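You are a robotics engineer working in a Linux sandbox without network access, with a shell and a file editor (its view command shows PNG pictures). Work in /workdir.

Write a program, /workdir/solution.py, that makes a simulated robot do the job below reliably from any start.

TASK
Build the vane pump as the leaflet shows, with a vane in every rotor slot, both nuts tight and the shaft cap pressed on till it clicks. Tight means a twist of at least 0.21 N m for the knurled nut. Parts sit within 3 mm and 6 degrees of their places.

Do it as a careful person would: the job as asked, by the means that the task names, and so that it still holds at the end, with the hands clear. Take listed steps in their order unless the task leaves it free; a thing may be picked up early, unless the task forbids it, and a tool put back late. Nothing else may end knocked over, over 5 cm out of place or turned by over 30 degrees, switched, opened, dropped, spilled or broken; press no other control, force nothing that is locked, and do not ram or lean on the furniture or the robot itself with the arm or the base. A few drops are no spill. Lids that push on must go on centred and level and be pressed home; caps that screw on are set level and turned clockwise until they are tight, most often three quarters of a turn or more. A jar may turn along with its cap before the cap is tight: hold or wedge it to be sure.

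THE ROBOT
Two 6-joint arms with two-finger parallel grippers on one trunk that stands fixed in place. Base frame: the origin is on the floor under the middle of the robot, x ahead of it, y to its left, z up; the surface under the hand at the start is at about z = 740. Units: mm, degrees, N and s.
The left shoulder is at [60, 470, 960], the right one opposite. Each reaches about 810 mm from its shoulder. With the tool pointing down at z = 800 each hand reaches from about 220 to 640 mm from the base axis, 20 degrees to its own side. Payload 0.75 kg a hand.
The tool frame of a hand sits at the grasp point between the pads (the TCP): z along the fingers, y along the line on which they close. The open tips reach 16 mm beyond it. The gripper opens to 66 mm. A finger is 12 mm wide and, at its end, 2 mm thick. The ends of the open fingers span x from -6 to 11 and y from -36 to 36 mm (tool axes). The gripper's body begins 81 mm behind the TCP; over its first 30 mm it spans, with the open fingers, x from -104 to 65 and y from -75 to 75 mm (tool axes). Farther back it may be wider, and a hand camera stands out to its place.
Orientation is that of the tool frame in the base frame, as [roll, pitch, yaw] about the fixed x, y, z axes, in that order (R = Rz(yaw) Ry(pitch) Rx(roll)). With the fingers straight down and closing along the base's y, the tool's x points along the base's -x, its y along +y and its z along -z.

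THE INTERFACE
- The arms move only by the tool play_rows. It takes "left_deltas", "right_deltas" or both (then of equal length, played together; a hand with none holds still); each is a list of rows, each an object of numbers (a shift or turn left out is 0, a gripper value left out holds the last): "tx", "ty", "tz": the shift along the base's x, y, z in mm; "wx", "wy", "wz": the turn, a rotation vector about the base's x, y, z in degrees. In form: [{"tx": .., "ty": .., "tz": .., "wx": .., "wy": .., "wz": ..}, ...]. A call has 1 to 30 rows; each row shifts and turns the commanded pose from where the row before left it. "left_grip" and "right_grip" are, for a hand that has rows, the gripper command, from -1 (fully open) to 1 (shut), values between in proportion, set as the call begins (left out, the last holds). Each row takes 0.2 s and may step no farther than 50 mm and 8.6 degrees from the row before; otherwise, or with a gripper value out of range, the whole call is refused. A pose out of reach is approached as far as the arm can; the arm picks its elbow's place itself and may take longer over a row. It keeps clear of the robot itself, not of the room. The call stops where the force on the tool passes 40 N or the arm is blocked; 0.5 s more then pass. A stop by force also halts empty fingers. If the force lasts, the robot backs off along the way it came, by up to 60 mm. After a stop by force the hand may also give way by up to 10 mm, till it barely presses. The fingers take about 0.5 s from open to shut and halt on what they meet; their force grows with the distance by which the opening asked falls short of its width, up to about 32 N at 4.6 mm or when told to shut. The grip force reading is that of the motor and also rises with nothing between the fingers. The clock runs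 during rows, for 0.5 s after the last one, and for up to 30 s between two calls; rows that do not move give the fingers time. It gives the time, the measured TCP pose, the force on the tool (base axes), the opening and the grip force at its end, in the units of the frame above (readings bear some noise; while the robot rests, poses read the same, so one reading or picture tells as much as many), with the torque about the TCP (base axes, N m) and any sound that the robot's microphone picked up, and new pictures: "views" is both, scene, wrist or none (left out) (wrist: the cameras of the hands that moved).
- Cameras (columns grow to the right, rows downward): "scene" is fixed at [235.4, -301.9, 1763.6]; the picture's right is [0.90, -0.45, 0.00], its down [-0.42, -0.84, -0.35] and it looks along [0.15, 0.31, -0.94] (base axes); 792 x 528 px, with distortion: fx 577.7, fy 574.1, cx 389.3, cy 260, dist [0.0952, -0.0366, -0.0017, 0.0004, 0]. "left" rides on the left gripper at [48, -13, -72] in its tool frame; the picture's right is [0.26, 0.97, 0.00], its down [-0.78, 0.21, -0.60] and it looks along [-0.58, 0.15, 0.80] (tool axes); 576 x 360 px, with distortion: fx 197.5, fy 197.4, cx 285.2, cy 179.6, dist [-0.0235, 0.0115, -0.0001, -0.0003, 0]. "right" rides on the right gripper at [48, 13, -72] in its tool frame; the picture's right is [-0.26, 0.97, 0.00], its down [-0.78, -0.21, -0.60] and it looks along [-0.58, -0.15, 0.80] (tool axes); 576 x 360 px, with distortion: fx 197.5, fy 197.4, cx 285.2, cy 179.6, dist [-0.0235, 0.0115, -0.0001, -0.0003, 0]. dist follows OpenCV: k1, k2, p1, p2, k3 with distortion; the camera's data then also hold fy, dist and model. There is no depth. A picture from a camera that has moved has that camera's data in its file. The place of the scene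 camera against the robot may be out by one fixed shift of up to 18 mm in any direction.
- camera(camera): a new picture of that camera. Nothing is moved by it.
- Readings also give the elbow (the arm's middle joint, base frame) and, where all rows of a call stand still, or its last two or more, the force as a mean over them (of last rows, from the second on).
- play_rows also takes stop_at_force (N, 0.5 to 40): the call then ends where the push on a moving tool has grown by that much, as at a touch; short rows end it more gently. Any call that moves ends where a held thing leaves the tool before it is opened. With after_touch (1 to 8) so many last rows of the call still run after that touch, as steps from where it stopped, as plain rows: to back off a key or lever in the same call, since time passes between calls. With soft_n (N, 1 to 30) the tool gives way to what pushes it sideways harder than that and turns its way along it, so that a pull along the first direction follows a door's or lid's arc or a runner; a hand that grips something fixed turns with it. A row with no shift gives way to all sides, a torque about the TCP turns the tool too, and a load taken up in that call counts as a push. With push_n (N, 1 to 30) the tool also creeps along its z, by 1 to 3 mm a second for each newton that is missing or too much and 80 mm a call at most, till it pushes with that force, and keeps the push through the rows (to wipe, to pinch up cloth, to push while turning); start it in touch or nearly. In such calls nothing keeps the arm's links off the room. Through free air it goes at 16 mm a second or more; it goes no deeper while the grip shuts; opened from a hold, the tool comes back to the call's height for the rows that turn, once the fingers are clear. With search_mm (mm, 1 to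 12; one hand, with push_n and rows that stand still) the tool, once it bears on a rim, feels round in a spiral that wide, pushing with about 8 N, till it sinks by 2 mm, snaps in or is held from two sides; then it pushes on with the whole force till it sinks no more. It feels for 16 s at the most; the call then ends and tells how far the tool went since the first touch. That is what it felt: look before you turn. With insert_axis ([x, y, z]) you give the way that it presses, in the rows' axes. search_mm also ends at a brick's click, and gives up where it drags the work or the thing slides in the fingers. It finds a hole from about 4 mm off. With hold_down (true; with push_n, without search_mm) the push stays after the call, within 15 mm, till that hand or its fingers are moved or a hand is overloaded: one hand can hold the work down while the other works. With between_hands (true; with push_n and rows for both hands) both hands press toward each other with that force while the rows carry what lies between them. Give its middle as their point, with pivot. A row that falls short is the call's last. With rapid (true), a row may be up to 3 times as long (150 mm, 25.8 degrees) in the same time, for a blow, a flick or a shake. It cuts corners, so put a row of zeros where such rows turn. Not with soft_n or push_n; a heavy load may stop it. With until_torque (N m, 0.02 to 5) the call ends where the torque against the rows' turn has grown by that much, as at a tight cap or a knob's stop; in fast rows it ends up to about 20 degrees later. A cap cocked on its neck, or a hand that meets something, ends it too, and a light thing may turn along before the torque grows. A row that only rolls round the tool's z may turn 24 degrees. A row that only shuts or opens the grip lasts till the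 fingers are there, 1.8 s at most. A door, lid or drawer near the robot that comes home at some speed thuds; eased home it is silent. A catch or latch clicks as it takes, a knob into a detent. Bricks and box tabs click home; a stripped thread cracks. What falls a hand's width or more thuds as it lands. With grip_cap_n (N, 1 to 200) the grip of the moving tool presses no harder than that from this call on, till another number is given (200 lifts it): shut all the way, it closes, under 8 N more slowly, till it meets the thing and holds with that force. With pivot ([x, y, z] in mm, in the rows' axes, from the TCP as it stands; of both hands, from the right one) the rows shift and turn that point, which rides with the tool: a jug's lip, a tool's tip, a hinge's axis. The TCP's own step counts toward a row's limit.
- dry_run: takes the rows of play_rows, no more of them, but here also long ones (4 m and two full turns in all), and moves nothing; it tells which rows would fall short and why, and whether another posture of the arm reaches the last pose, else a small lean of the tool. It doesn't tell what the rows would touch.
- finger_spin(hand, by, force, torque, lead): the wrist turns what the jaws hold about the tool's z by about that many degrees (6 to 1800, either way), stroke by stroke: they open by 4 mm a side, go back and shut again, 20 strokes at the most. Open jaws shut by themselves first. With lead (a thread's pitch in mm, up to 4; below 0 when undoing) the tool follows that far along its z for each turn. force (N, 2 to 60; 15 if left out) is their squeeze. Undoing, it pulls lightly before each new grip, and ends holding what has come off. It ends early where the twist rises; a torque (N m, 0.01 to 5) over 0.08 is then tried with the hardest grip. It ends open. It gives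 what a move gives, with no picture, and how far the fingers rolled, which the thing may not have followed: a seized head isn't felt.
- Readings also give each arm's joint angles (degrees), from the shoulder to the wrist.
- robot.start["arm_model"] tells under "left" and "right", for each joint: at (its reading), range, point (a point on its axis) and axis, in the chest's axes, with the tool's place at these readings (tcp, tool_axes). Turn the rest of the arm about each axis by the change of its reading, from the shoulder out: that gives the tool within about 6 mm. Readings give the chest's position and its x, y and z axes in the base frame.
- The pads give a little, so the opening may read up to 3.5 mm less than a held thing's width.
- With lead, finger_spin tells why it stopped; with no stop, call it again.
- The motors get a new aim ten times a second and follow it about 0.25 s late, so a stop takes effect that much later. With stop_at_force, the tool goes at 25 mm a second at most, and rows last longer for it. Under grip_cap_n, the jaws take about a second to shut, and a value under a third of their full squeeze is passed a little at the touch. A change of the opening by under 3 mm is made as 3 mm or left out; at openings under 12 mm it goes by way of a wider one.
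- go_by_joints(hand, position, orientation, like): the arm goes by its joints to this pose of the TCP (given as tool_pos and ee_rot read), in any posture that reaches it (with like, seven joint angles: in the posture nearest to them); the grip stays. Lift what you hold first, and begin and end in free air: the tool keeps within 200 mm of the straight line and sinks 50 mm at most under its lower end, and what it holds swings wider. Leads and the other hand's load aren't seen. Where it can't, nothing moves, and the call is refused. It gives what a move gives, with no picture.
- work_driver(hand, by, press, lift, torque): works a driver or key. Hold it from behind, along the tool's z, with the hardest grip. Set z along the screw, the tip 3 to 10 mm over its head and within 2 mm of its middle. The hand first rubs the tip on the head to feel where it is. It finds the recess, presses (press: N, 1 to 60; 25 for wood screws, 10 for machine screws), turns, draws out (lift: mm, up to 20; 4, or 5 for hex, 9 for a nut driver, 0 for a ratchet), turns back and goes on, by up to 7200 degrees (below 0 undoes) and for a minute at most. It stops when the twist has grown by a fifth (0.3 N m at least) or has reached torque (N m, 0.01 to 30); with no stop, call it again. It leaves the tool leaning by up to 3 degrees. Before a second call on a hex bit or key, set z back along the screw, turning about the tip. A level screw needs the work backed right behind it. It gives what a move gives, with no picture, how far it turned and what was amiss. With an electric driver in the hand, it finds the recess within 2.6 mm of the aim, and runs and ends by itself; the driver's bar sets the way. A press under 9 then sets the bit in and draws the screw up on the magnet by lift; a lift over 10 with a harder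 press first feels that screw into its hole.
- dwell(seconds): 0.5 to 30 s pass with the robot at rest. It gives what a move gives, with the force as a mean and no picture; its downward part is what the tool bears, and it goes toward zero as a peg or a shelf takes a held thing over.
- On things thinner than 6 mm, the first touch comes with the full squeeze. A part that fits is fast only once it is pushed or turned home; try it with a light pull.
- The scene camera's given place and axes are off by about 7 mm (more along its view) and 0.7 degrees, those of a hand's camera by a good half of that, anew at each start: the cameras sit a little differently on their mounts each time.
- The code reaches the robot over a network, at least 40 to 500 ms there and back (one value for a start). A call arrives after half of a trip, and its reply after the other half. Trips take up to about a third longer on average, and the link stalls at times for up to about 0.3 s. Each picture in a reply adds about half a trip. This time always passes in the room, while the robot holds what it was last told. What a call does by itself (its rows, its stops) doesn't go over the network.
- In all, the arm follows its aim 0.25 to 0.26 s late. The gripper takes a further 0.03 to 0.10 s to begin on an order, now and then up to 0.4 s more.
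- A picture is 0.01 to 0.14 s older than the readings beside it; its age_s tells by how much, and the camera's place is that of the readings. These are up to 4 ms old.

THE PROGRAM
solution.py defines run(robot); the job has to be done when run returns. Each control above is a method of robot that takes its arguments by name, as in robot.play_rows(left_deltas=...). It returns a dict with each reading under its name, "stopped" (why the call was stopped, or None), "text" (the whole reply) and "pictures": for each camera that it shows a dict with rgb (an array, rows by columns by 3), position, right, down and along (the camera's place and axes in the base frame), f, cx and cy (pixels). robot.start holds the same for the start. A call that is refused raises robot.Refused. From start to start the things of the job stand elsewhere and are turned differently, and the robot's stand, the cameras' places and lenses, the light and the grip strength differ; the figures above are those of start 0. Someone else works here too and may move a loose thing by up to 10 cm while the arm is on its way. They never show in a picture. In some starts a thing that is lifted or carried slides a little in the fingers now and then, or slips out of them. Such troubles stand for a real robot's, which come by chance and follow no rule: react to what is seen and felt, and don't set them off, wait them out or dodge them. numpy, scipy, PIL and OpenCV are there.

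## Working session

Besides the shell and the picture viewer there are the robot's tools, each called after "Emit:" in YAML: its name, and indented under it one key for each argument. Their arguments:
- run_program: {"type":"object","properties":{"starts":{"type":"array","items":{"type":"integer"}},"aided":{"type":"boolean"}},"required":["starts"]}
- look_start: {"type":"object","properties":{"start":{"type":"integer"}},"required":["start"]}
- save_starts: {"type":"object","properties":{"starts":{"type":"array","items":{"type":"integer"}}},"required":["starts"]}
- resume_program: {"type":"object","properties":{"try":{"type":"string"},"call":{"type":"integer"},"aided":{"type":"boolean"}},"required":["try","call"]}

Start 0 reads:
time: 0.0
left_tool_pos: [273.3, 93.1, 1065.6]
left_ee_rot: [179.1, -0.5, 179.7]
left_force: [0.4, 0.4, 0.9]
left_moment: [-0.03, -0.02, -0.01]
left_opening: 66.0
left_gripper_force: 0.1
left_joint angles: [60.5, 15.7, 0.0, 68.1, 0.0, 97.2, 60.2]
left_elbow: [128.0, 350.0, 1233.0]
right_tool_pos: [302.8, -182.0, 1097.0]
right_ee_rot: [-179.3, -0.5, -179.8]
right_force: [0.4, 1.1, 0.3]
right_moment: [-0.01, 0.01, 0.01]
right_opening: 66.0
right_gripper_force: 0.0
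right_joint angles: [49.9, 4.4, 0.0, 77.5, -0.1, 98.9, 49.7]
right_elbow: [113.1, -407.2, 1255.1]
chest position: [-0.0, -0.1, 959.8]
chest axes: [[1.0, -0.0002, 0.0], [0.0002, 1.0, 0.0], [0.0, 0.0, 1.0]]
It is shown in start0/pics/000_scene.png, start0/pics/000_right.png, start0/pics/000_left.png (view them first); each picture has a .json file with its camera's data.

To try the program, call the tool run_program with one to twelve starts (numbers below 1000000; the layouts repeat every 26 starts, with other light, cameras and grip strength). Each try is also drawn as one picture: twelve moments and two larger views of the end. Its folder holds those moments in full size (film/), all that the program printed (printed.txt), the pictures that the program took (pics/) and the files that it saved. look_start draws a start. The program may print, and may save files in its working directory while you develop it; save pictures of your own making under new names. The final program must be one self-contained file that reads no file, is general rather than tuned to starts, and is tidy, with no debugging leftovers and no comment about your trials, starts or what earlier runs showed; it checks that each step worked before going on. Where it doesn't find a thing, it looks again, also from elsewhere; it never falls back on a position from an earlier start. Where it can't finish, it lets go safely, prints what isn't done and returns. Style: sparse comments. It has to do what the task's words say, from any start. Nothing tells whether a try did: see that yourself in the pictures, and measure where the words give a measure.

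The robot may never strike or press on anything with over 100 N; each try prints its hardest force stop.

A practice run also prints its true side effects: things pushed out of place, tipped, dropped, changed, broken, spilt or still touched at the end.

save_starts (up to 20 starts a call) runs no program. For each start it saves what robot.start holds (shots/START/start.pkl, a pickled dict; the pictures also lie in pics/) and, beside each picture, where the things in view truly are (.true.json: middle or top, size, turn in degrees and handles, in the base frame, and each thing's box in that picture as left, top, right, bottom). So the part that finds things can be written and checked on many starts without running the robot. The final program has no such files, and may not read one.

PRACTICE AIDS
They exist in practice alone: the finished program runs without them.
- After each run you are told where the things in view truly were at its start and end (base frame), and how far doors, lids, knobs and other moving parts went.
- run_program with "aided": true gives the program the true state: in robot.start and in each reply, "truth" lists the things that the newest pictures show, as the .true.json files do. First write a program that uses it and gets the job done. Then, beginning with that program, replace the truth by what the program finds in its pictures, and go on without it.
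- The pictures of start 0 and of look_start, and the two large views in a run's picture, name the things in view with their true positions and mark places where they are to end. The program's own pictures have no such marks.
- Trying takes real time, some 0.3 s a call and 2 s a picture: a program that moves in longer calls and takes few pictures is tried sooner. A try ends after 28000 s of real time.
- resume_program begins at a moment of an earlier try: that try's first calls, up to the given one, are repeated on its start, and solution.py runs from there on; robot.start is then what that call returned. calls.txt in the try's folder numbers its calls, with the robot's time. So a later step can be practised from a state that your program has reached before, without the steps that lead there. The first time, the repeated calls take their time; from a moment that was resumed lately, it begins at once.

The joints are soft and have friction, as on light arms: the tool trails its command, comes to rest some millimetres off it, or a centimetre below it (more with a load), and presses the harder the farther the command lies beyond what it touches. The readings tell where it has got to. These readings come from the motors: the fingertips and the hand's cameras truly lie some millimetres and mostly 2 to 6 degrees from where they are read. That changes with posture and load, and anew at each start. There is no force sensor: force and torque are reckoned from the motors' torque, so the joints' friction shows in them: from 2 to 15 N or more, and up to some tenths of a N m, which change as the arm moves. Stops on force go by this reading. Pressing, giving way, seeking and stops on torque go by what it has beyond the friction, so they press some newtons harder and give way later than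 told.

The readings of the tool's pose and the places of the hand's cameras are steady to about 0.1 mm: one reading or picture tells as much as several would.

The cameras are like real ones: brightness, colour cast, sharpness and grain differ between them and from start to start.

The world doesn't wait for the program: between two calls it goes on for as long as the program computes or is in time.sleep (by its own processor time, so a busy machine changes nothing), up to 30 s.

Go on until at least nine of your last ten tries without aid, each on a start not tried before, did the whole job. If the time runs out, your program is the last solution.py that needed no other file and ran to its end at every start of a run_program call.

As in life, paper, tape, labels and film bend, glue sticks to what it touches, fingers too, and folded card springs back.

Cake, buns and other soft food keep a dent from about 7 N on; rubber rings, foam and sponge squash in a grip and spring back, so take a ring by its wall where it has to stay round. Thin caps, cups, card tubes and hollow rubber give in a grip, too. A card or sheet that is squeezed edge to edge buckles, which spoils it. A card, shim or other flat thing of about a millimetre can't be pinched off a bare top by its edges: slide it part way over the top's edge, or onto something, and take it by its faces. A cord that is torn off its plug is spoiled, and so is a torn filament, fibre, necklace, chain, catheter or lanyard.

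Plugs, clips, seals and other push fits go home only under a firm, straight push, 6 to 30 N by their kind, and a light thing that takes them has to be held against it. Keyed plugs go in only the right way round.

```bash
cd /workdir; ls -laR . | head -50; cat start0/pics/*.json; nproc; free -g; python3 -c "import numpy, scipy, cv2, PIL; print(numpy.__version__, scipy.__version__, cv2.__version__, PIL.__version__)"
```

```text
.:
total 16
drwxr-xr-x  4 agent agent 4096 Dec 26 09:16 .
drwxr-xr-x 22 root  root  4096 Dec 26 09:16 ..
drwxr-xr-x  2 agent agent 4096 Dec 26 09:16 pics
drwxr-xr-x  3 agent agent 4096 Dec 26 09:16 start0

./pics:
total 8
drwxr-xr-x 2 agent agent 4096 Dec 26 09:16 .
drwxr-xr-x 4 agent agent 4096 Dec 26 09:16 ..

./start0:
total 12
drwxr-xr-x 3 agent agent 4096 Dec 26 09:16 .
drwxr-xr-x 4 agent agent 4096 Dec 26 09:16 ..
drwxr-xr-x 2 agent agent 4096 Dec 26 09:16 pics

./start0/pics:
total 1128
drwxr-xr-x 2 agent agent   4096 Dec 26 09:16 .
drwxr-xr-x 3 agent agent   4096 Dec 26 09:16 ..
-rw-r--r-- 1 agent agent    273 Jan  1  1970 000_left.json
-rw-r--r-- 1 agent agent 298580 Jan  1  1970 000_left.png
-rw-r--r-- 1 agent agent    279 Jan  1  1970 000_right.json
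-rw-r--r-- 1 agent agent 311037 Jan  1  1970 000_right.png
-rw-r--r-- 1 agent agent    275 Jan  1  1970 000_scene.json
-rw-r--r-- 1 agent agent 521123 Jan  1  1970 000_scene.png
{"position": [225.2, 79.4, 1138.0], "right": [-0.2512, 0.9678, 0.018], "down": [0.7833, 0.1923, 0.5912], "along": [0.5687, 0.1626, -0.8064], "f": 197.5, "cx": 285.2, "cy": 179.6, "fy": 197.4, "dist": [-0.0235, 0.0115, -0.0001, -0.0003, 0], "model": "radial", "age_s": 0.04}{"position": [255.0, -168.9, 1169.5], "right": [0.2525, 0.9675, -0.0141], "down": [0.7825, -0.1956, 0.5911], "along": [0.5691, -0.1603, -0.8065], "f": 197.5, "cx": 285.2, "cy": 179.6, "fy": 197.4, "dist": [-0.0235, 0.0115, -0.0001, -0.0003, 0], "model": "radial", "age_s": 0.027}{"position": [235.4, -301.9, 1763.6], "right": [0.8954, -0.4452, 0.0], "down": [-0.4174, -0.8394, -0.3481], "along": [0.155, 0.3117, -0.9375], "f": 577.7, "cx": 389.3, "cy": 260.0, "fy": 574.1, "dist": [0.0952, -0.0366, -0.0017, 0.0004, 0], "model": "radial", "age_s": 0.069}2
               total        used        free      shared  buff/cache   available
Mem:               3           0           3           0           0           3
Swap:              0           0           0
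2.3.5 1.16.1 4.12.0 12.3.0
```

View /workdir/start0/pics/000_scene.png

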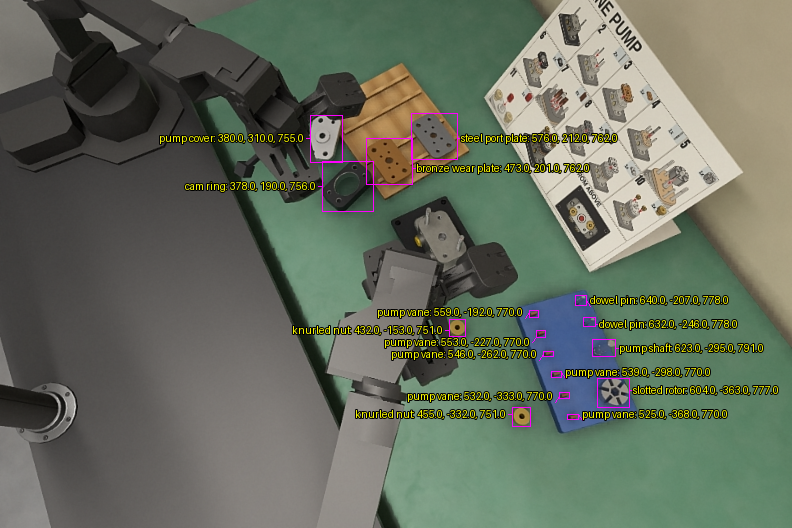

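View /workdir/start0/pics/000_right.png

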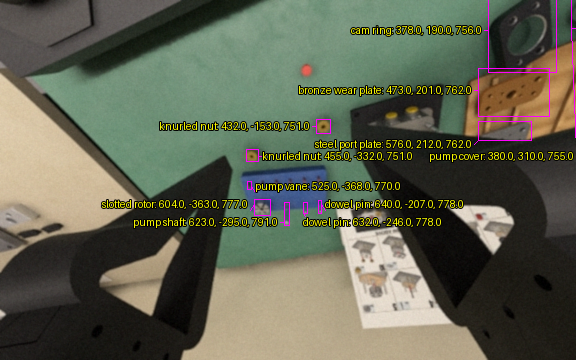

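View /workdir/start0/pics/000_left.png

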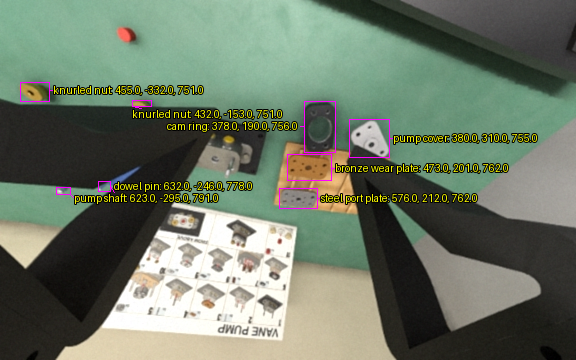

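Emit:
save_starts:
  starts: [0,1,2,3,4,5,6,7,8,9,10,11,12]

```text
shots/0: start.pkl, pics/000_scene.true.json, pics/000_right.true.json, pics/000_left.true.json
shots/1: start.pkl, pics/000_scene.true.json, pics/000_right.true.json, pics/000_left.true.json
shots/2: start.pkl, pics/000_scene.true.json, pics/000_right.true.json, pics/000_left.true.json
shots/3: start.pkl, pics/000_scene.true.json, pics/000_right.true.json, pics/000_left.true.json
shots/4: start.pkl, pics/000_scene.true.json, pics/000_right.true.json, pics/000_left.true.json
shots/5: start.pkl, pics/000_scene.true.json, pics/000_right.true.json, pics/000_left.true.json
shots/6: start.pkl, pics/000_scene.true.json, pics/000_right.true.json, pics/000_left.true.json
shots/7: start.pkl, pics/000_scene.true.json, pics/000_right.true.json, pics/000_left.true.json
shots/8: start.pkl, pics/000_scene.true.json, pics/000_right.true.json, pics/000_left.true.json
shots/9: start.pkl, pics/000_scene.true.json, pics/000_right.true.json, pics/000_left.true.json
shots/10: start.pkl, pics/000_scene.true.json, pics/000_right.true.json, pics/000_left.true.json
shots/11: start.pkl, pics/000_scene.true.json, pics/000_right.true.json, pics/000_left.true.json
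shots/12: start.pkl, pics/000_scene.true.json, pics/000_right.true.json, pics/000_left.true.json
```

Emit:
look_start:
  start: 1

```text
time: 0.0
left_tool_pos: [359.7, 211.6, 1035.8]
left_ee_rot: [179.5, -0.7, 179.9]
left_force: [0.1, -0.3, 0.7]
left_moment: [0.0, 0.02, 0.03]
left_opening: 65.9
left_gripper_force: 0.0
left_joint angles: [40.7, 7.7, 0.0, 85.0, 0.1, 88.2, 40.6]
left_elbow: [135.0, 404.8, 1248.9]
right_tool_pos: [264.4, -114.4, 1072.6]
right_ee_rot: [-179.4, -0.4, -179.6]
right_force: [-0.1, 0.0, -0.3]
right_moment: [0.01, -0.01, 0.01]
right_opening: 65.9
right_gripper_force: 0.1
right_joint angles: [60.1, 10.7, 0.0, 73.9, 0.1, 96.2, 59.7]
right_elbow: [117.1, -370.8, 1244.0]
chest position: [-0.0, 0.0, 959.9]
chest axes: [[1.0, 0.0, 0.0], [0.0, 1.0, 0.0], [0.0, 0.0, 1.0]]
pictures: runs/002_start1/pics/000_scene.png, runs/002_start1/pics/000_right.png, runs/002_start1/pics/000_left.png
```

```bash
cd /workdir; cat shots/0/pics/000_scene.true.json; echo; python3 -c "
import pickle
d=pickle.load(open('shots/0/start.pkl','rb'))
for k,v in d.items():
    if k=='pictures':
        for c,p in v.items(): print(c,{a:(b.shape if hasattr(b,'shape') else b) for a,b in p.items()})
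    else: print(k,repr(v))
"; ls shots/0/pics
```

```text
{"time_s": 0.0, "things": [{"name": "bronze wear plate", "centre": [473.0, 201.0, 762.0], "size": [96.0, 58.0, 8.0], "yaw": -84.0, "tilt": 0, "foot_top_z": [758.0, 766.0], "box": [366, 138, 412, 184]}, {"name": "cam ring", "centre": [378.0, 190.0, 756.0], "size": [96.0, 58.0, 22.0], "yaw": 20.0, "tilt": 6, "foot_top_z": [739.0, 772.0], "box": [322, 161, 373, 211]}, {"name": "steel port plate", "centre": [576.0, 212.0, 762.0], "size": [96.0, 58.0, 8.0], "yaw": -84.0, "tilt": 0, "foot_top_z": [758.0, 766.0], "box": [411, 113, 457, 159]}, {"name": "pump cover", "centre": [380.0, 310.0, 755.0], "size": [96.0, 58.0, 19.0], "yaw": 52.0, "tilt": 7, "foot_top_z": [739.0, 772.0], "box": [310, 115, 342, 162]}, {"name": "dowel pin", "centre": [640.0, -207.0, 778.0], "size": [6.0, 6.0, 56.0], "yaw": -101.0, "tilt": 0, "foot_top_z": [750.0, 806.0], "box": [575, 295, 586, 305]}, {"name": "dowel pin", "centre": [632.0, -246.0, 778.0], "size": [6.0, 6.0, 56.0], "yaw": -101.0, "tilt": 0, "foot_top_z": [750.0, 806.0], "box": [583, 317, 595, 326]}, {"name": "pump shaft", "centre": [623.0, -295.0, 791.0], "size": [14.0, 14.0, 94.0], "yaw": -101.0, "tilt": 0, "foot_top_z": [744.0, 838.0], "box": [592, 339, 615, 356]}, {"name": "slotted rotor", "centre": [604.0, -363.0, 777.0], "size": [43.0, 43.0, 22.0], "yaw": -101.0, "tilt": 0, "foot_top_z": [766.0, 788.0], "box": [597, 378, 629, 407]}, {"name": "pump vane", "centre": [559.0, -192.0, 770.0], "size": [12.0, 4.0, 22.0], "yaw": -11.0, "tilt": 0, "foot_top_z": [759.0, 781.0], "box": [529, 310, 538, 317]}, {"name": "pump vane", "centre": [553.0, -227.0, 770.0], "size": [12.0, 4.0, 22.0], "yaw": -11.0, "tilt": 0, "foot_top_z": [759.0, 781.0], "box": [536, 330, 545, 337]}, {"name": "pump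 vane", "centre": [546.0, -262.0, 770.0], "size": [12.0, 4.0, 22.0], "yaw": -11.0, "tilt": 0, "foot_top_z": [759.0, 781.0], "box": [543, 351, 553, 356]}, {"name": "pump vane", "centre": [539.0, -298.0, 770.0], "size": [12.0, 4.0, 22.0], "yaw": -11.0, "tilt": 0, "foot_top_z": [759.0, 781.0], "box": [551, 371, 561, 377]}, {"name": "pump vane", "centre": [532.0, -333.0, 770.0], "size": [12.0, 4.0, 22.0], "yaw": -11.0, "tilt": 0, "foot_top_z": [759.0, 781.0], "box": [559, 392, 569, 398]}, {"name": "pump vane", "centre": [525.0, -368.0, 770.0], "size": [12.0, 4.0, 22.0], "yaw": -11.0, "tilt": 0, "foot_top_z": [759.0, 781.0], "box": [567, 414, 578, 419]}, {"name": "knurled nut", "centre": [455.0, -332.0, 751.0], "size": [28.0, 28.0, 22.0], "yaw": -14.0, "tilt": 0, "foot_top_z": [740.0, 762.0], "box": [512, 407, 530, 426]}, {"name": "knurled nut", "centre": [432.0, -153.0, 751.0], "size": [28.0, 28.0, 22.0], "yaw": -11.0, "tilt": 0, "foot_top_z": [740.0, 762.0], "box": [449, 319, 465, 336]}]}
stopped None
text 'time: 0.0\nleft_tool_pos: [273.3, 93.1, 1065.6]\nleft_ee_rot: [179.1, -0.5, 179.7]\nleft_force: [0.4, 0.4, 0.9]\nleft_moment: [-0.03, -0.02, -0.01]\nleft_opening: 66.0\nleft_gripper_force: 0.1\nleft_joint angles: [60.5, 15.7, 0.0, 68.1, 0.0, 97.2, 60.2]\nleft_elbow: [128.0, 350.0, 1233.0]\nright_tool_pos: [302.8, -182.0, 1097.0]\nright_ee_rot: [-179.3, -0.5, -179.8]\nright_force: [0.4, 1.1, 0.3]\nright_moment: [-0.01, 0.01, 0.01]\nright_opening: 66.0\nright_gripper_force: 0.0\nright_joint angles: [49.9, 4.4, 0.0, 77.5, -0.1, 98.9, 49.7]\nright_elbow: [113.1, -407.2, 1255.1]\nchest position: [-0.0, -0.1, 959.8]\nchest axes: [[1.0, -0.0002, 0.0], [0.0002, 1.0, 0.0], [0.0, 0.0, 1.0]]'
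time 0.0
left_tool_pos [273.3, 93.1, 1065.6]
left_ee_rot [179.1, -0.5, 179.7]
left_force [0.4, 0.4, 0.9]
left_moment [-0.03, -0.02, -0.01]
left_opening 66.0
left_gripper_force 0.1
left_joint angles [60.5, 15.7, 0.0, 68.1, 0.0, 97.2, 60.2]
left_elbow [128.0, 350.0, 1233.0]
right_tool_pos [302.8, -182.0, 1097.0]
right_ee_rot [-179.3, -0.5, -179.8]
right_force [0.4, 1.1, 0.3]
right_moment [-0.01, 0.01, 0.01]
right_opening 66.0
right_gripper_force 0.0
right_joint angles [49.9, 4.4, 0.0, 77.5, -0.1, 98.9, 49.7]
right_elbow [113.1, -407.2, 1255.1]
chest position [-0.0, -0.1, 959.8]
chest axes [[1.0, -0.0002, 0.0], [0.0002, 1.0, 0.0], [0.0, 0.0, 1.0]]
scene {'position': (3,), 'right': (3,), 'down': (3,), 'along': (3,), 'f': 577.7, 'cx': 389.3, 'cy': 260.0, 'fy': 574.1, 'dist': (5,), 'model': 'radial', 'age_s': 0.069, 'rgb': (528, 792, 3)}
right {'position': (3,), 'right': (3,), 'down': (3,), 'along': (3,), 'f': 197.5, 'cx': 285.2, 'cy': 179.6, 'fy': 197.4, 'dist': (5,), 'model': 'radial', 'age_s': 0.027, 'rgb': (360, 576, 3)}
left {'position': (3,), 'right': (3,), 'down': (3,), 'along': (3,), 'f': 197.5, 'cx': 285.2, 'cy': 179.6, 'fy': 197.4, 'dist': (5,), 'model': 'radial', 'age_s': 0.04, 'rgb': (360, 576, 3)}
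arm_model {'left': {'at': [60.49, 15.68, 0.01, 68.12, 0.03, 97.25, 60.16], 'range': [[-175.0, 175.0], [-104.0, 70.0], [0.0, 0.0], [2.0, 178.0], [-175.0, 175.0], [-105.0, 126.0], [-175.0, 175.0]], 'point': [[60.0, 470.0, -48.0], [60.0, 470.0, 0.0], [60.0, 470.0, 0.0], [128.2, 349.6, 272.7], [226.1, 176.5, 294.4], [275.1, 90.0, 305.2], [274.1, 91.6, 200.4]], 'axis': [[0.0, 0.0, -1.0], [0.8703, 0.4926, 0.0], [0.0, 0.0, 0.0], [0.8703, 0.4926, 0.0], [-0.4897, 0.8652, -0.1081], [0.8703, 0.4925, -0.0005], [0.0094, -0.0156, 0.9998]], 'slides': [False, False, False, False, False, False, False], 'tcp': [273.3, 93.1, 105.5], 'tool_axes': [[-1.0, 0.0049, 0.0087], [0.005, 0.9999, 0.0156], [-0.0086, 0.0156, -0.9998]]}, 'right': {'at': [49.9, 4.42, 0.0, 77.48, -0.06, 98.93, 49.66], 'range': [[-175.0, 175.0], [-104.0, 70.0], [0.0, 0.0], [2.0, 178.0], [-175.0, 175.0], [-105.0, 126.0], [-175.0, 175.0]], 'point': [[60.0, -470.0, -48.1], [60.0, -470.0, 0.0], [60.0, -470.0, 0.0], [113.1, -406.9, 294.5], [240.7, -255.4, 322.7], [304.4, -179.7, 336.8], [303.5, -180.9, 232.0]], 'axis': [[0.0, 0.0, 1.0], [-0.7649, 0.6441, 0.0], [0.0, 0.0, 0.0], [-0.7649, 0.6441, 0.0], [0.6377, 0.7573, 0.1408], [-0.7648, 0.6442, -0.0011], [-0.0086, -0.0119, -0.9999]], 'slides': [False, False, False, False, False, False, False], 'tcp': [302.8, -182.1, 137.0], 'tool_axes': [[-1.0, -0.0033, 0.0079], [-0.0034, 0.9999, -0.0119], [-0.0078, -0.0119, -0.9999]]}}
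000_left.json
000_left.png
000_left.true.json
000_right.json
000_right.png
000_right.true.json
000_scene.json
000_scene.png
000_scene.true.json
```

View /workdir/runs/002_start1/pics/000_scene.png

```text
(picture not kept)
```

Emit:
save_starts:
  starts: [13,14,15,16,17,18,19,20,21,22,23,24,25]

```text
shots/13: start.pkl, pics/000_scene.true.json, pics/000_right.true.json, pics/000_left.true.json
shots/14: start.pkl, pics/000_scene.true.json, pics/000_right.true.json, pics/000_left.true.json
shots/15: start.pkl, pics/000_scene.true.json, pics/000_right.true.json, pics/000_left.true.json
shots/16: start.pkl, pics/000_scene.true.json, pics/000_right.true.json, pics/000_left.true.json
shots/17: start.pkl, pics/000_scene.true.json, pics/000_right.true.json, pics/000_left.true.json
shots/18: start.pkl, pics/000_scene.true.json, pics/000_right.true.json, pics/000_left.true.json
shots/19: start.pkl, pics/000_scene.true.json, pics/000_right.true.json, pics/000_left.true.json
shots/20: start.pkl, pics/000_scene.true.json, pics/000_right.true.json, pics/000_left.true.json
shots/21: start.pkl, pics/000_scene.true.json, pics/000_right.true.json, pics/000_left.true.json
shots/22: start.pkl, pics/000_scene.true.json, pics/000_right.true.json, pics/000_left.true.json
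shots/23: start.pkl, pics/000_scene.true.json, pics/000_right.true.json, pics/000_left.true.json
shots/24: start.pkl, pics/000_scene.true.json, pics/000_right.true.json, pics/000_left.true.json
shots/25: start.pkl, pics/000_scene.true.json, pics/000_right.true.json, pics/000_left.true.json
```

```bash
cd /workdir; mkdir -p my; cat > my/mont.py <<'E'
import pickle,numpy as np,cv2,sys
for g in range(0,26,6):
    ims=[]
    for s in range(g,min(g+6,26)):
        d=pickle.load(open(f'shots/{s}/start.pkl','rb'))
        im=d['scene']['rgb'].copy()
        print(s,im.shape,d['scene']['position'],d['scene']['along'],d['scene']['f'],d['left']['rgb'].shape,d['left']['f'],d['right']['f'],d['left_tool_pos'],d['right_tool_pos'])
        im=cv2.resize(im,(792,528))
        cv2.putText(im,str(s),(10,30),0,1,(255,255,0),2)
        ims.append(im)
    while len(ims)<6: ims.append(np.zeros_like(ims[0]))
    m=np.vstack([np.hstack(ims[i:i+2]) for i in (0,2,4)])
    cv2.imwrite(f'my/m{g}.png',m[:,:,::-1])
E
python3 my/mont.py
```

```text
Traceback (most recent call last):
  File "/workdir/my/mont.py", line 6, in <module>
    im=d['scene']['rgb'].copy()
       ~^^^^^^^^^
KeyError: 'scene'
```

View /workdir/my/m0.png

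```text
The path /workdir/my/m0.png does not exist. Please provide a valid path.
```

View /workdir/my/m6.png

```text
The path /workdir/my/m6.png does not exist. Please provide a valid path.
```

```bash
cd /workdir; sed -i "s/d\['scene'\]/d['pictures']['scene']/g; s/d\['left'\]/d['pictures']['left']/g; s/d\['right'\]/d['pictures']['right']/g" my/mont.py; python3 my/mont.py
```

```text
0 (528, 792, 3) [ 235.4 -301.9 1763.6] [ 0.155   0.3117 -0.9375] 577.7 (360, 576, 3) 197.5 197.5 [273.3, 93.1, 1065.6] [302.8, -182.0, 1097.0]
1 (528, 792, 3) [-234.7 -420.4 1307.4] [ 0.7067  0.5597 -0.4328] 706.8 (360, 576, 3) 197.5 197.5 [359.7, 211.6, 1035.8] [264.4, -114.4, 1072.6]
2 (528, 792, 3) [ 102.4  177.8 1839.1] [ 0.2557 -0.031  -0.9663] 688.5 (360, 576, 3) 197.5 197.5 [312.5, 166.1, 1078.9] [337.3, -99.8, 1004.7]
3 (528, 792, 3) [ 286.1 -731.3 1526.9] [ 0.2049  0.6977 -0.6865] 681.1 (360, 576, 3) 197.5 197.5 [337.7, 101.2, 1003.9] [366.7, -279.0, 1031.1]
4 (528, 792, 3) [ 303.2 -692.7 1523.7] [ 0.2485  0.6451 -0.7226] 480.6 (360, 576, 3) 197.5 197.5 [319.0, 151.6, 1027.5] [365.4, -201.6, 1031.1]
5 (528, 792, 3) [ 314.4  848.1 1406.9] [ 0.1272 -0.7511 -0.6478] 530.0 (360, 576, 3) 197.5 197.5 [336.5, 106.4, 1004.2] [323.8, -139.4, 1045.9]
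6 (528, 792, 3) [ 180.5 -269.9 1918.9] [ 0.225   0.3115 -0.9232] 682.1 (360, 576, 3) 197.5 197.5 [313.3, 164.2, 1101.4] [345.1, -694.8, 1061.0]
7 (528, 792, 3) [ 149.6 -534.4 1677.8] [ 0.2307  0.467  -0.8536] 591.3 (360, 576, 3) 197.5 197.5 [346.4, 64.2, 1004.3] [319.7, -307.0, 1030.3]
8 (528, 792, 3) [ 190.  -592.3 1462.4] [ 0.2441  0.6924 -0.679 ] 531.0 (360, 576, 3) 197.5 197.5 [357.2, 217.1, 1060.0] [320.2, -148.2, 1045.4]
9 (528, 792, 3) [-193.1 -426.5 1365.5] [ 0.682   0.5188 -0.5155] 706.8 (360, 576, 3) 197.5 197.5 [340.8, 89.5, 1003.6] [307.9, -173.2, 1075.8]
10 (528, 792, 3) [ 253.5 -657.6 1551. ] [ 0.2405  0.6197 -0.747 ] 544.8 (360, 576, 3) 197.5 197.5 [352.1, 12.2, 1002.6] [326.6, -260.9, 1106.4]
11 (528, 792, 3) [ 278.   712.  1402.7] [ 0.1931 -0.7269 -0.659 ] 592.6 (360, 576, 3) 197.5 197.5 [308.5, 172.2, 1096.8] [334.7, -109.9, 1004.4]
12 (528, 792, 3) [ 231.3 -736.7 1636.1] [ 0.2849  0.5796 -0.7635] 568.1 (360, 576, 3) 197.5 197.5 [283.1, 51.0, 1046.5] [318.2, -271.4, 1125.2]
13 (528, 792, 3) [  47.2   23.1 1953.8] [ 0.3602  0.0586 -0.931 ] 706.8 (360, 576, 3) 197.5 197.5 [262.8, 120.6, 1094.0] [312.4, -732.3, 1080.7]
14 (528, 792, 3) [ 129.3 -609.5 1945.7] [ 0.3046  0.5004 -0.8105] 706.8 (360, 576, 3) 197.5 197.5 [327.1, 132.4, 1041.9] [348.7, -229.3, 1049.2]
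15 (528, 792, 3) [ 128.7 -859.6 1804.8] [ 0.2384  0.6491 -0.7224] 706.8 (360, 576, 3) 197.5 197.5 [332.8, 116.4, 1031.9] [307.6, -172.9, 1076.5]
16 (528, 792, 3) [-172.8 -402.4 1505.2] [ 0.5951  0.4991 -0.6299] 706.8 (360, 576, 3) 197.5 197.5 [331.7, 119.7, 1004.8] [364.6, -202.8, 1005.6]
17 (528, 792, 3) [ 298.3 -673.6 1409.7] [ 0.1917  0.7359 -0.6494] 530.4 (360, 576, 3) 197.5 197.5 [345.1, 71.9, 1003.9] [307.5, -173.6, 1076.6]
18 (528, 792, 3) [ -37.3 -768.1 1291.7] [ 0.4411  0.7587 -0.4794] 596.7 (360, 576, 3) 197.5 197.5 [350.5, 37.6, 1003.8] [405.6, -292.8, 1055.6]
19 (528, 792, 3) [ 166.1 -602.8 1476.2] [ 0.3373  0.6287 -0.7007] 512.2 (360, 576, 3) 197.5 197.5 [341.6, 87.3, 1004.3] [296.0, -193.2, 1119.2]
20 (528, 792, 3) [  82.  -589.5 1651.5] [ 0.3956  0.5076 -0.7654] 664.5 (360, 576, 3) 197.5 197.5 [285.8, 39.5, 1054.7] [331.8, -253.4, 1041.0]
21 (528, 792, 3) [ -114.3 -1120.3  1206.3] [ 0.4653  0.8493 -0.2493] 706.8 (360, 576, 3) 197.5 197.5 [280.3, 69.0, 1069.3] [311.1, -167.4, 1108.2]
22 (528, 792, 3) [  11.9 -721.8 1741.8] [ 0.3569  0.6302 -0.6895] 706.8 (360, 576, 3) 197.5 197.5 [314.0, 161.9, 1063.4] [270.6, -100.0, 1072.7]
23 (528, 792, 3) [ 202.9 -420.2 1646.1] [ 0.2064  0.46   -0.8636] 587.9 (360, 576, 3) 197.5 197.5 [334.0, 114.1, 1004.8] [314.9, -159.7, 1031.4]
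24 (528, 792, 3) [  38.9 -665.  1923.3] [ 0.3246  0.4989 -0.8036] 706.8 (360, 576, 3) 197.5 197.5 [275.2, 89.8, 1078.0] [301.9, -183.8, 1104.6]
25 (528, 792, 3) [ -36.6 -900.2 1673.9] [ 0.3976  0.6528 -0.6449] 698.9 (360, 576, 3) 197.5 197.5 [284.7, 47.0, 1060.9] [343.5, -237.0, 1090.3]
```

View /workdir/my/m0.png

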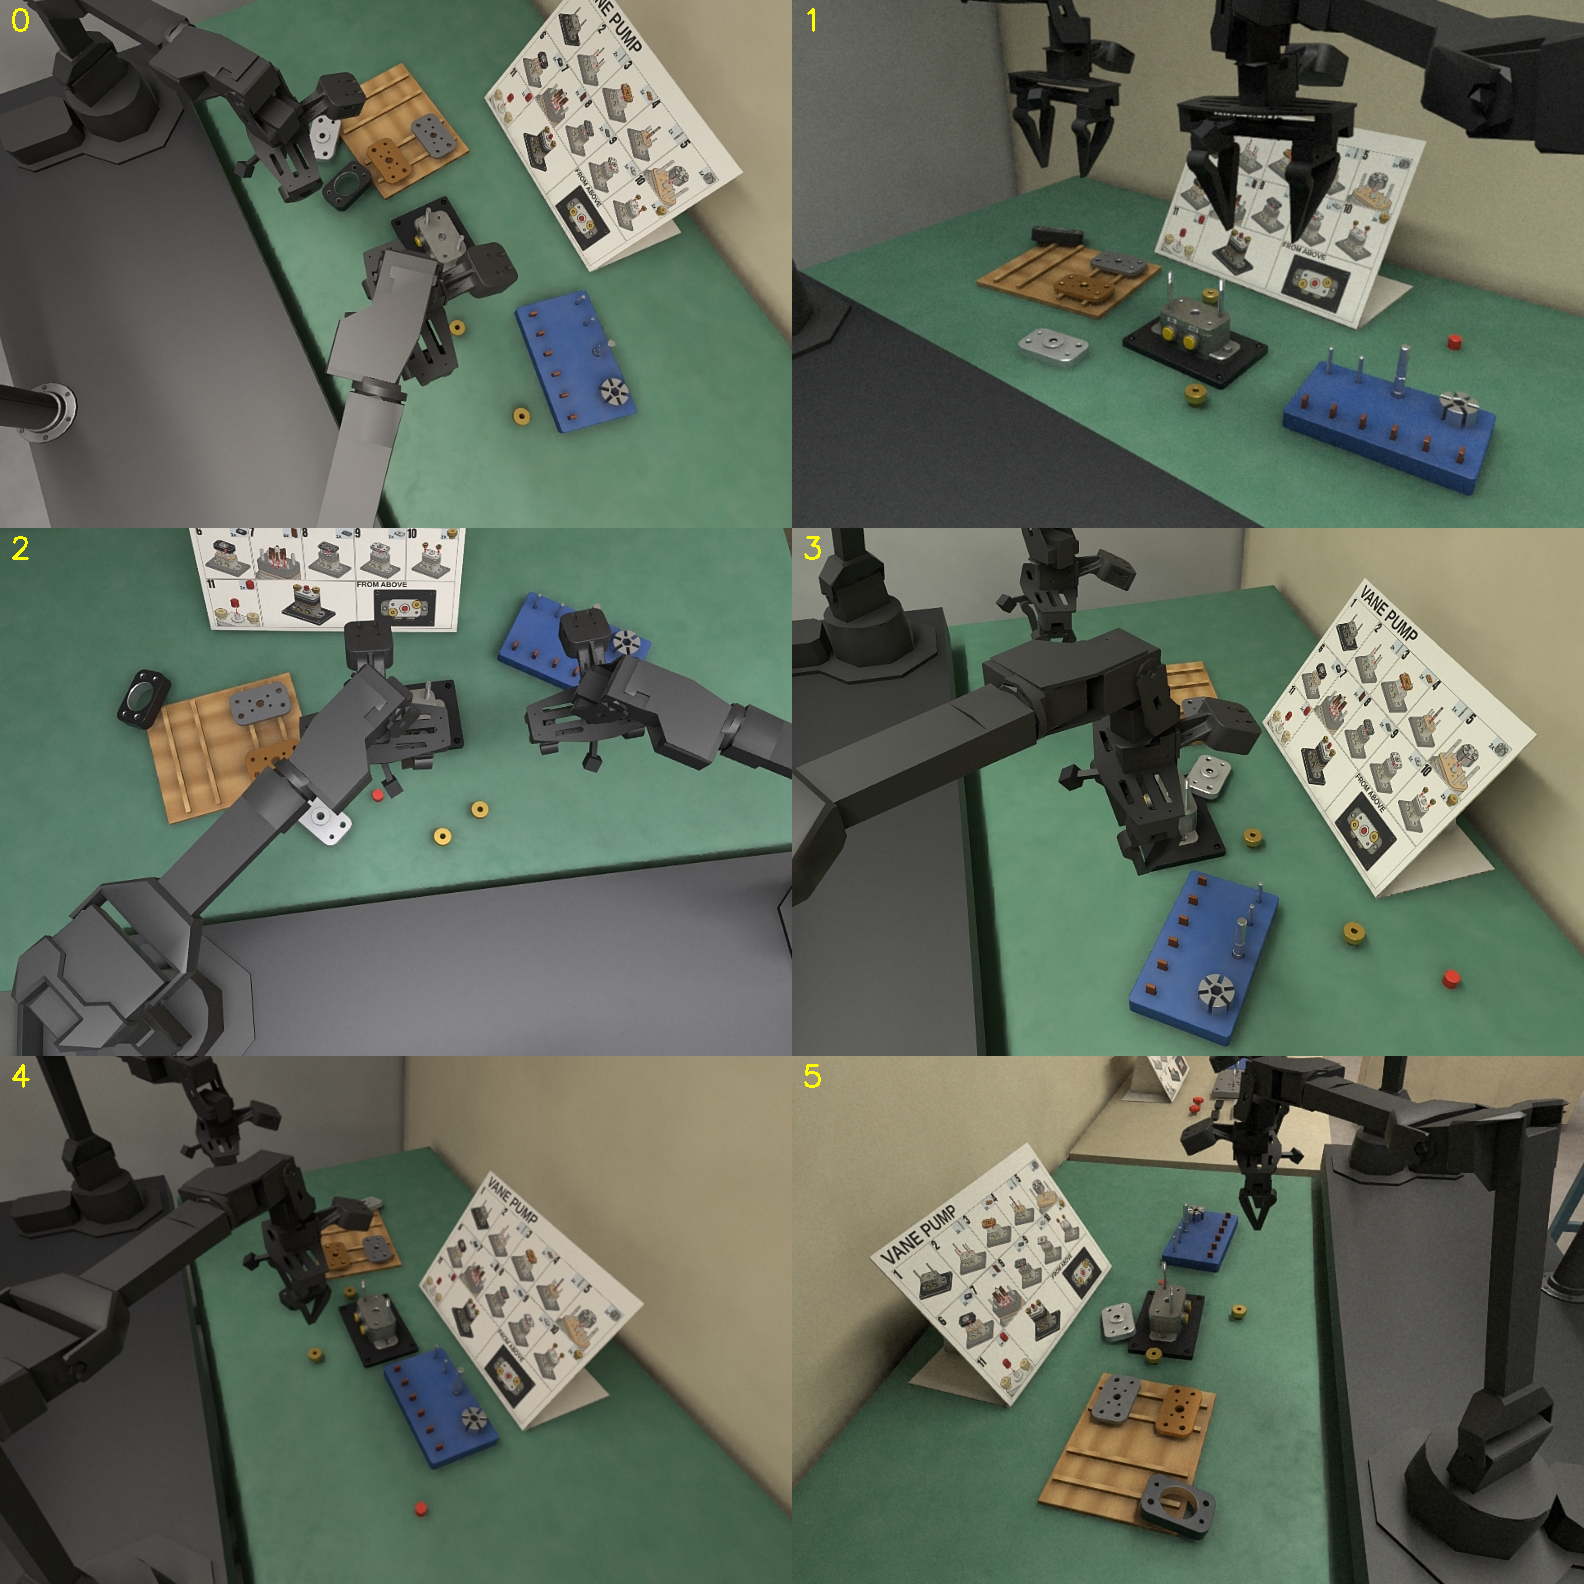

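View /workdir/my/m6.png

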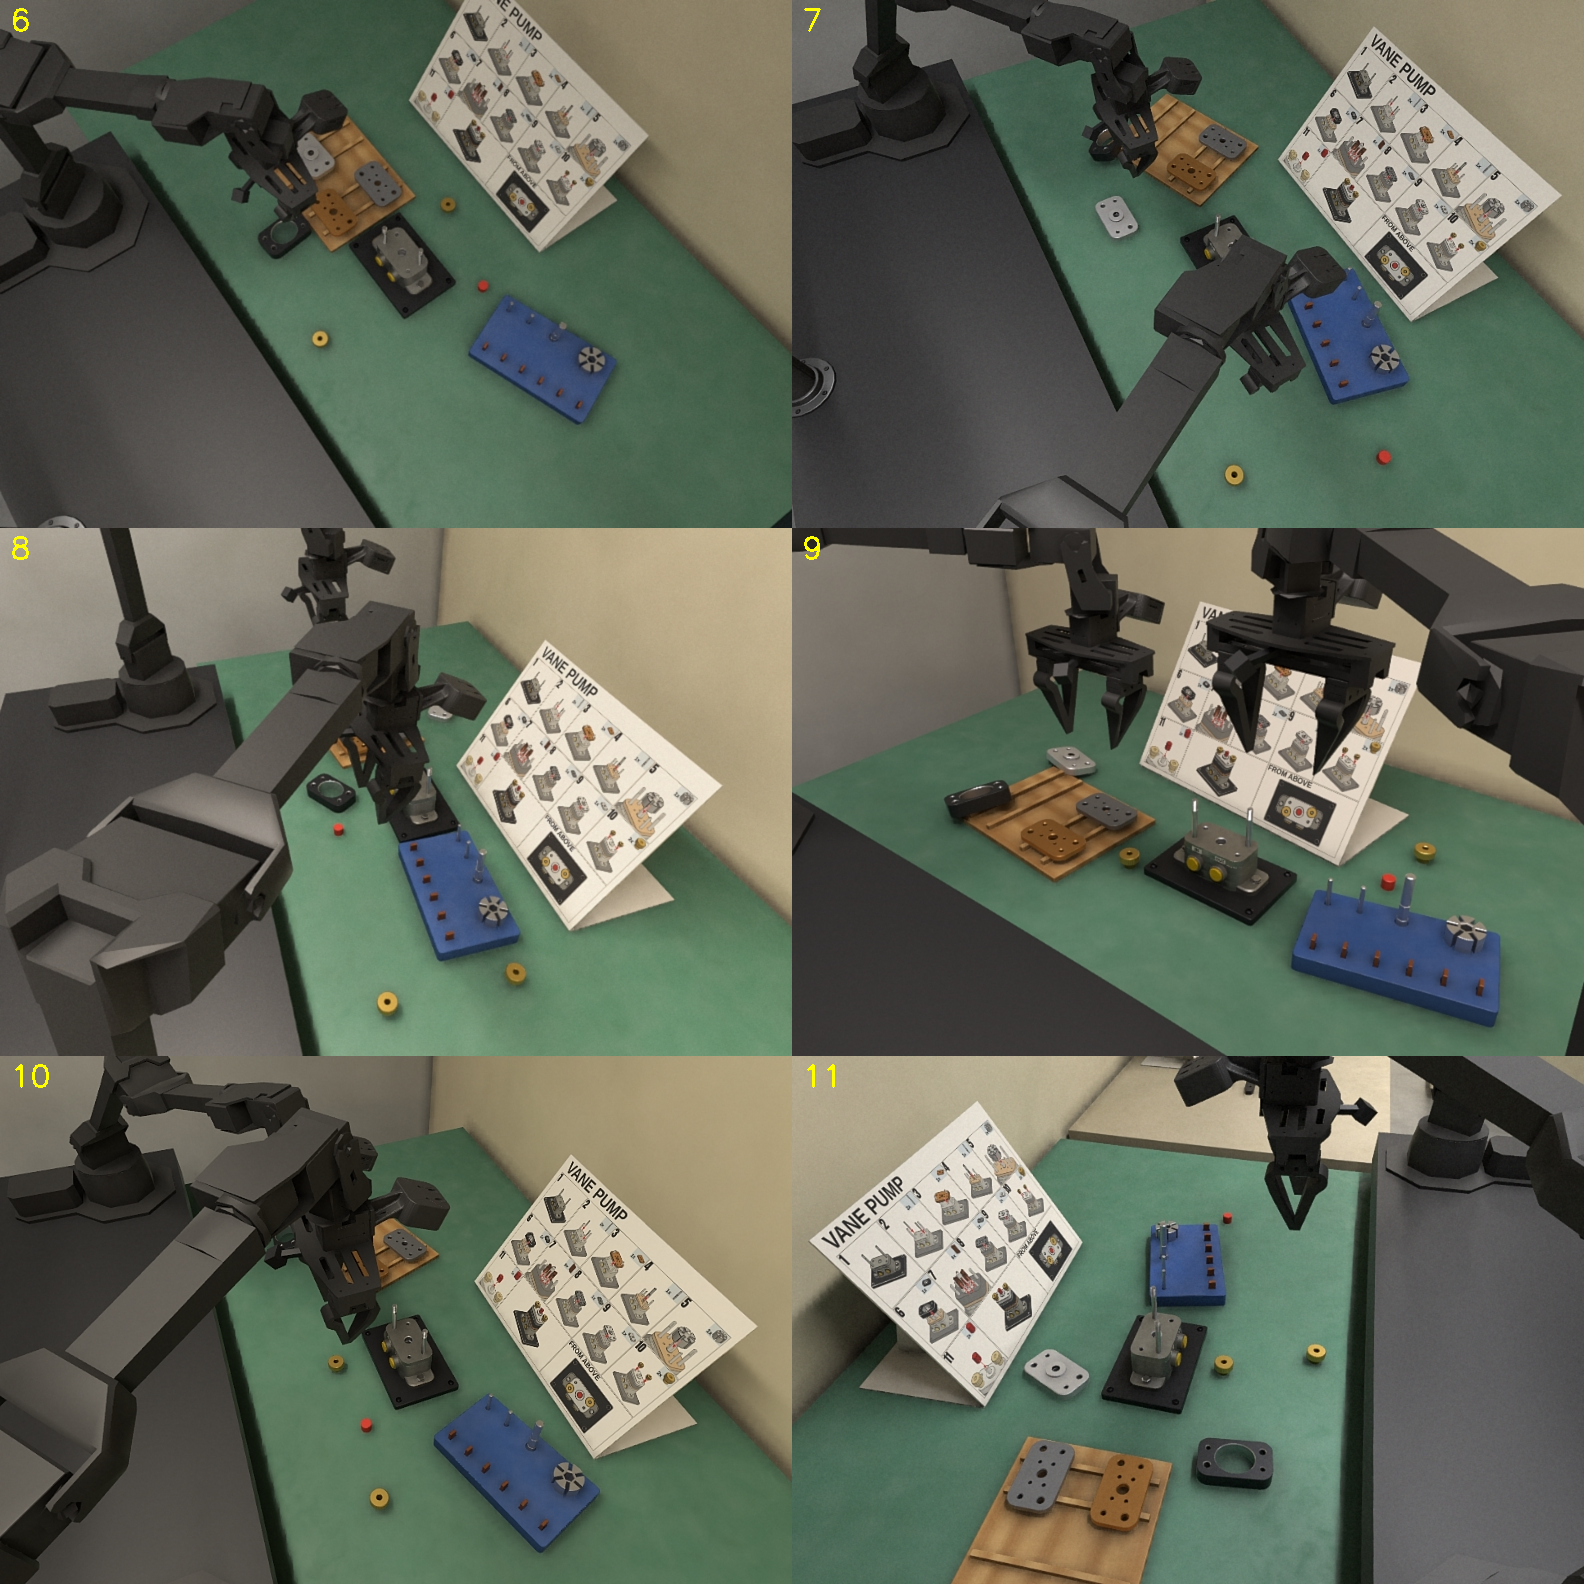

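```bash
cd /workdir; cat > my/tab.py <<'E'
import json,collections
allT={}
for s in range(26):
    T={}
    for c in ('scene','left','right'):
        for t in json.load(open(f'shots/{s}/pics/000_{c}.true.json'))['things']:
            T[(t['name'],tuple(t.get('centre',t.get('top',[]))))]=t
    allT[s]=list(T.values())
names=collections.OrderedDict()
for s,T in allT.items():
    for t in T: names.setdefault(t['name'],[]).append((s,t))
for n,L in names.items():
    print(n,len(L),L[0][1]['size'],set(k for s,t in L for k in t))
    if n in('pump vane','dowel pin'): continue
    print('  ',' | '.join(f"{s}:{int(t['centre'][0])},{int(t['centre'][1])},{int(t['centre'][2])} y{t['yaw']:.0f}"+(f" T{t['tilt']}" if t['tilt'] else '') for s,t in L))
E
python3 my/tab.py
```

```text
bronze wear plate 26 [96.0, 58.0, 8.0] {'tilt', 'size', 'name', 'centre', 'box', 'yaw', 'foot_top_z'}
   0:473,201,762 y-84 | 1:489,333,762 y-80 | 2:429,317,762 y-80 | 3:495,237,762 y-94 | 4:516,200,762 y-97 | 5:421,325,762 y-95 | 6:434,257,762 y-89 | 7:511,165,762 y-66 | 8:417,315,762 y-81 | 9:382,227,762 y-95 | 10:486,145,762 y-72 | 11:456,337,762 y-88 | 12:485,117,762 y-96 | 13:450,275,762 y-76 | 14:514,236,762 y-86 | 15:466,176,762 y-80 | 16:420,255,762 y-75 | 17:415,189,762 y-84 | 18:325,133,762 y-99 | 19:466,197,762 y-94 | 20:418,72,762 y-81 | 21:413,186,762 y-89 | 22:510,268,762 y-79 | 23:516,231,762 y-88 | 24:432,226,762 y-116 | 25:492,170,762 y-71
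cam ring 26 [96.0, 58.0, 22.0] {'tilt', 'size', 'name', 'centre', 'box', 'yaw', 'foot_top_z'}
   0:378,190,756 y20 T6 | 1:608,522,763 y-50 T17 | 2:564,521,759 y153 T18 | 3:436,387,761 y-76 T16 | 4:407,116,751 y24 | 5:397,488,763 y173 T13 | 6:335,277,751 y-174 | 7:397,318,760 y-135 T20 | 8:335,176,751 y122 | 9:385,395,767 y-26 T14 | 10:356,298,756 y-96 T11 | 11:332,258,751 y8 | 12:352,152,751 y19 | 13:566,87,758 y50 T10 | 14:492,431,761 y63 T12 | 15:395,53,758 y107 T11 | 16:312,280,756 y171 T6 | 17:430,47,757 y-46 T8 | 18:310,348,757 y-120 T8 | 19:556,36,759 y165 T10 | 20:313,227,760 y-11 T12 | 21:483,55,758 y-167 T15 | 22:581,487,760 y-119 T11 | 23:497,427,761 y-78 T12 | 24:413,359,761 y-25 T13 | 25:402,179,756 y-65 T9
steel port plate 26 [96.0, 58.0, 8.0] {'tilt', 'size', 'name', 'centre', 'box', 'yaw', 'foot_top_z'}
   0:576,212,762 y-84 | 1:591,351,762 y-80 | 2:532,334,762 y-80 | 3:599,230,762 y-94 | 4:620,188,762 y-97 | 5:524,316,762 y-95 | 6:538,259,762 y-89 | 7:606,208,762 y-66 | 8:520,330,762 y-81 | 9:486,218,762 y-95 | 10:585,177,762 y-72 | 11:560,340,762 y-88 | 12:589,106,762 y-96 | 13:551,301,762 y-76 | 14:618,244,762 y-86 | 15:569,194,762 y-80 | 16:521,283,762 y-75 | 17:519,201,762 y-84 | 18:427,116,762 y-99 | 19:570,190,762 y-94 | 20:521,89,762 y-81 | 21:517,187,762 y-89 | 22:612,288,762 y-79 | 23:619,235,762 y-88 | 24:525,180,762 y-116 | 25:590,204,762 y-71
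pump cover 26 [96.0, 58.0, 19.0] {'tilt', 'size', 'name', 'centre', 'box', 'yaw', 'foot_top_z'}
   0:380,310,755 y52 T7 | 1:349,256,749 y99 | 2:331,256,749 y-138 | 3:563,72,757 y54 T10 | 4:658,386,758 y-159 T12 | 5:574,120,756 y-69 T10 | 6:467,384,767 y93 | 7:334,138,749 y91 | 8:670,381,749 y45 | 9:580,389,755 y-107 T10 | 10:488,306,767 y-138 | 11:618,164,749 y155 | 12:569,262,767 y-158 | 13:407,453,761 y21 T14 | 14:648,441,760 y-100 T13 | 15:551,382,760 y-150 T14 | 16:533,434,763 y-157 T17 | 17:504,377,763 y-31 T14 | 18:446,289,764 y-144 T14 | 19:631,339,764 y-53 T19 | 20:504,295,757 y-25 T10 | 21:584,329,758 y96 T19 | 22:654,396,762 y-169 T15 | 23:342,180,749 y13 | 24:600,330,765 y65 T14 | 25:567,425,755 y-141 T9
dowel pin 52 [6.0, 6.0, 56.0] {'tilt', 'size', 'name', 'centre', 'box', 'yaw', 'foot_top_z'}
pump shaft 26 [14.0, 14.0, 94.0] {'tilt', 'size', 'name', 'centre', 'box', 'yaw', 'foot_top_z'}
   0:623,-295,791 y-101 | 1:522,-186,791 y-83 | 2:595,-218,791 y-124 | 3:492,-272,791 y-128 | 4:605,-275,791 y-89 | 5:496,-209,791 y-97 | 6:608,-174,791 y-69 | 7:617,-269,791 y-102 | 8:505,-123,791 y-94 | 9:516,-244,791 y-75 | 10:588,-340,791 y-71 | 11:534,-137,791 y-75 | 12:483,-389,791 y-103 | 13:638,-229,791 y-95 | 14:634,-270,791 y-87 | 15:469,-237,791 y-100 | 16:481,-151,791 y-86 | 17:639,-232,791 y-116 | 18:566,-246,791 y-69 | 19:623,-252,791 y-77 | 20:573,-328,791 y-84 | 21:604,-283,791 y-96 | 22:531,-209,791 y-103 | 23:463,-221,791 y-80 | 24:556,-302,791 y-99 | 25:581,-344,791 y-85
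slotted rotor 26 [43.0, 43.0, 22.0] {'tilt', 'size', 'name', 'centre', 'box', 'yaw', 'foot_top_z'}
   0:604,-363,777 y-101 | 1:524,-256,777 y-83 | 2:551,-272,777 y-124 | 3:445,-324,777 y-128 | 4:600,-345,777 y-89 | 5:481,-277,777 y-97 | 6:627,-242,777 y-69 | 7:597,-337,777 y-102 | 8:494,-192,777 y-94 | 9:529,-313,777 y-75 | 10:605,-408,777 y-71 | 11:547,-206,777 y-75 | 12:461,-456,777 y-103 | 13:626,-298,777 y-95 | 14:632,-340,777 y-87 | 15:451,-305,777 y-100 | 16:481,-222,777 y-86 | 17:603,-293,777 y-116 | 18:586,-314,777 y-69 | 19:633,-322,777 y-77 | 20:574,-398,777 y-84 | 21:591,-352,777 y-96 | 22:510,-276,777 y-103 | 23:470,-291,777 y-80 | 24:539,-370,777 y-99 | 25:580,-414,777 y-85
pump vane 156 [12.0, 4.0, 22.0] {'tilt', 'size', 'name', 'centre', 'box', 'yaw', 'foot_top_z'}
knurled nut 52 [28.0, 28.0, 22.0] {'tilt', 'size', 'name', 'centre', 'box', 'yaw', 'foot_top_z'}
   0:455,-332,751 y-14 | 0:432,-153,751 y-11 | 1:377,21,751 y-76 | 1:603,161,751 y35 | 2:309,3,751 y109 | 2:273,69,751 y62 | 3:585,-78,751 y11 | 3:653,-276,751 y43 | 4:385,-79,751 y-137 | 4:509,69,751 y136 | 5:487,204,752 y-169 T4 | 5:348,55,751 y-9 | 6:275,64,751 y-112 | 6:622,144,751 y136 | 7:306,-218,751 y46 | 7:298,-382,751 y74 | 8:299,-265,751 y-102 | 8:485,-283,751 y47 | 9:423,117,751 y20 | 9:691,-208,751 y-178 | 10:354,-70,751 y175 | 10:340,-330,751 y-8 | 11:246,35,751 y113 | 11:378,93,751 y-81 | 12:380,-24,751 y-39 | 12:346,-202,751 y57 | 13:491,-51,752 y120 T6 | 13:377,-294,751 y90 | 14:417,53,751 y59 | 14:469,-274,751 y-148 | 15:602,-116,751 y136 | 15:508,-405,751 y170 | 16:557,-247,751 y166 | 16:619,-300,751 y12 | 17:368,-180,751 y18 | 17:312,-314,751 y110 | 18:345,-49,751 y97 | 18:407,-457,751 y-166 | 19:273,-17,751 y19 | 19:355,-340,751 y-79 | 20:636,-152,751 y-146 | 20:399,-48,751 y-10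 | 21:629,-121,751 y-155 | 21:395,-285,751 y-73 | 22:375,13,751 y-58 | 22:374,87,751 y138 | 23:615,-4,751 y-49 | 23:606,-98,751 y114 | 24:397,-67,751 y179 | 24:652,-348,751 y150 | 25:274,-266,751 y18 | 25:301,-390,751 y-153
```

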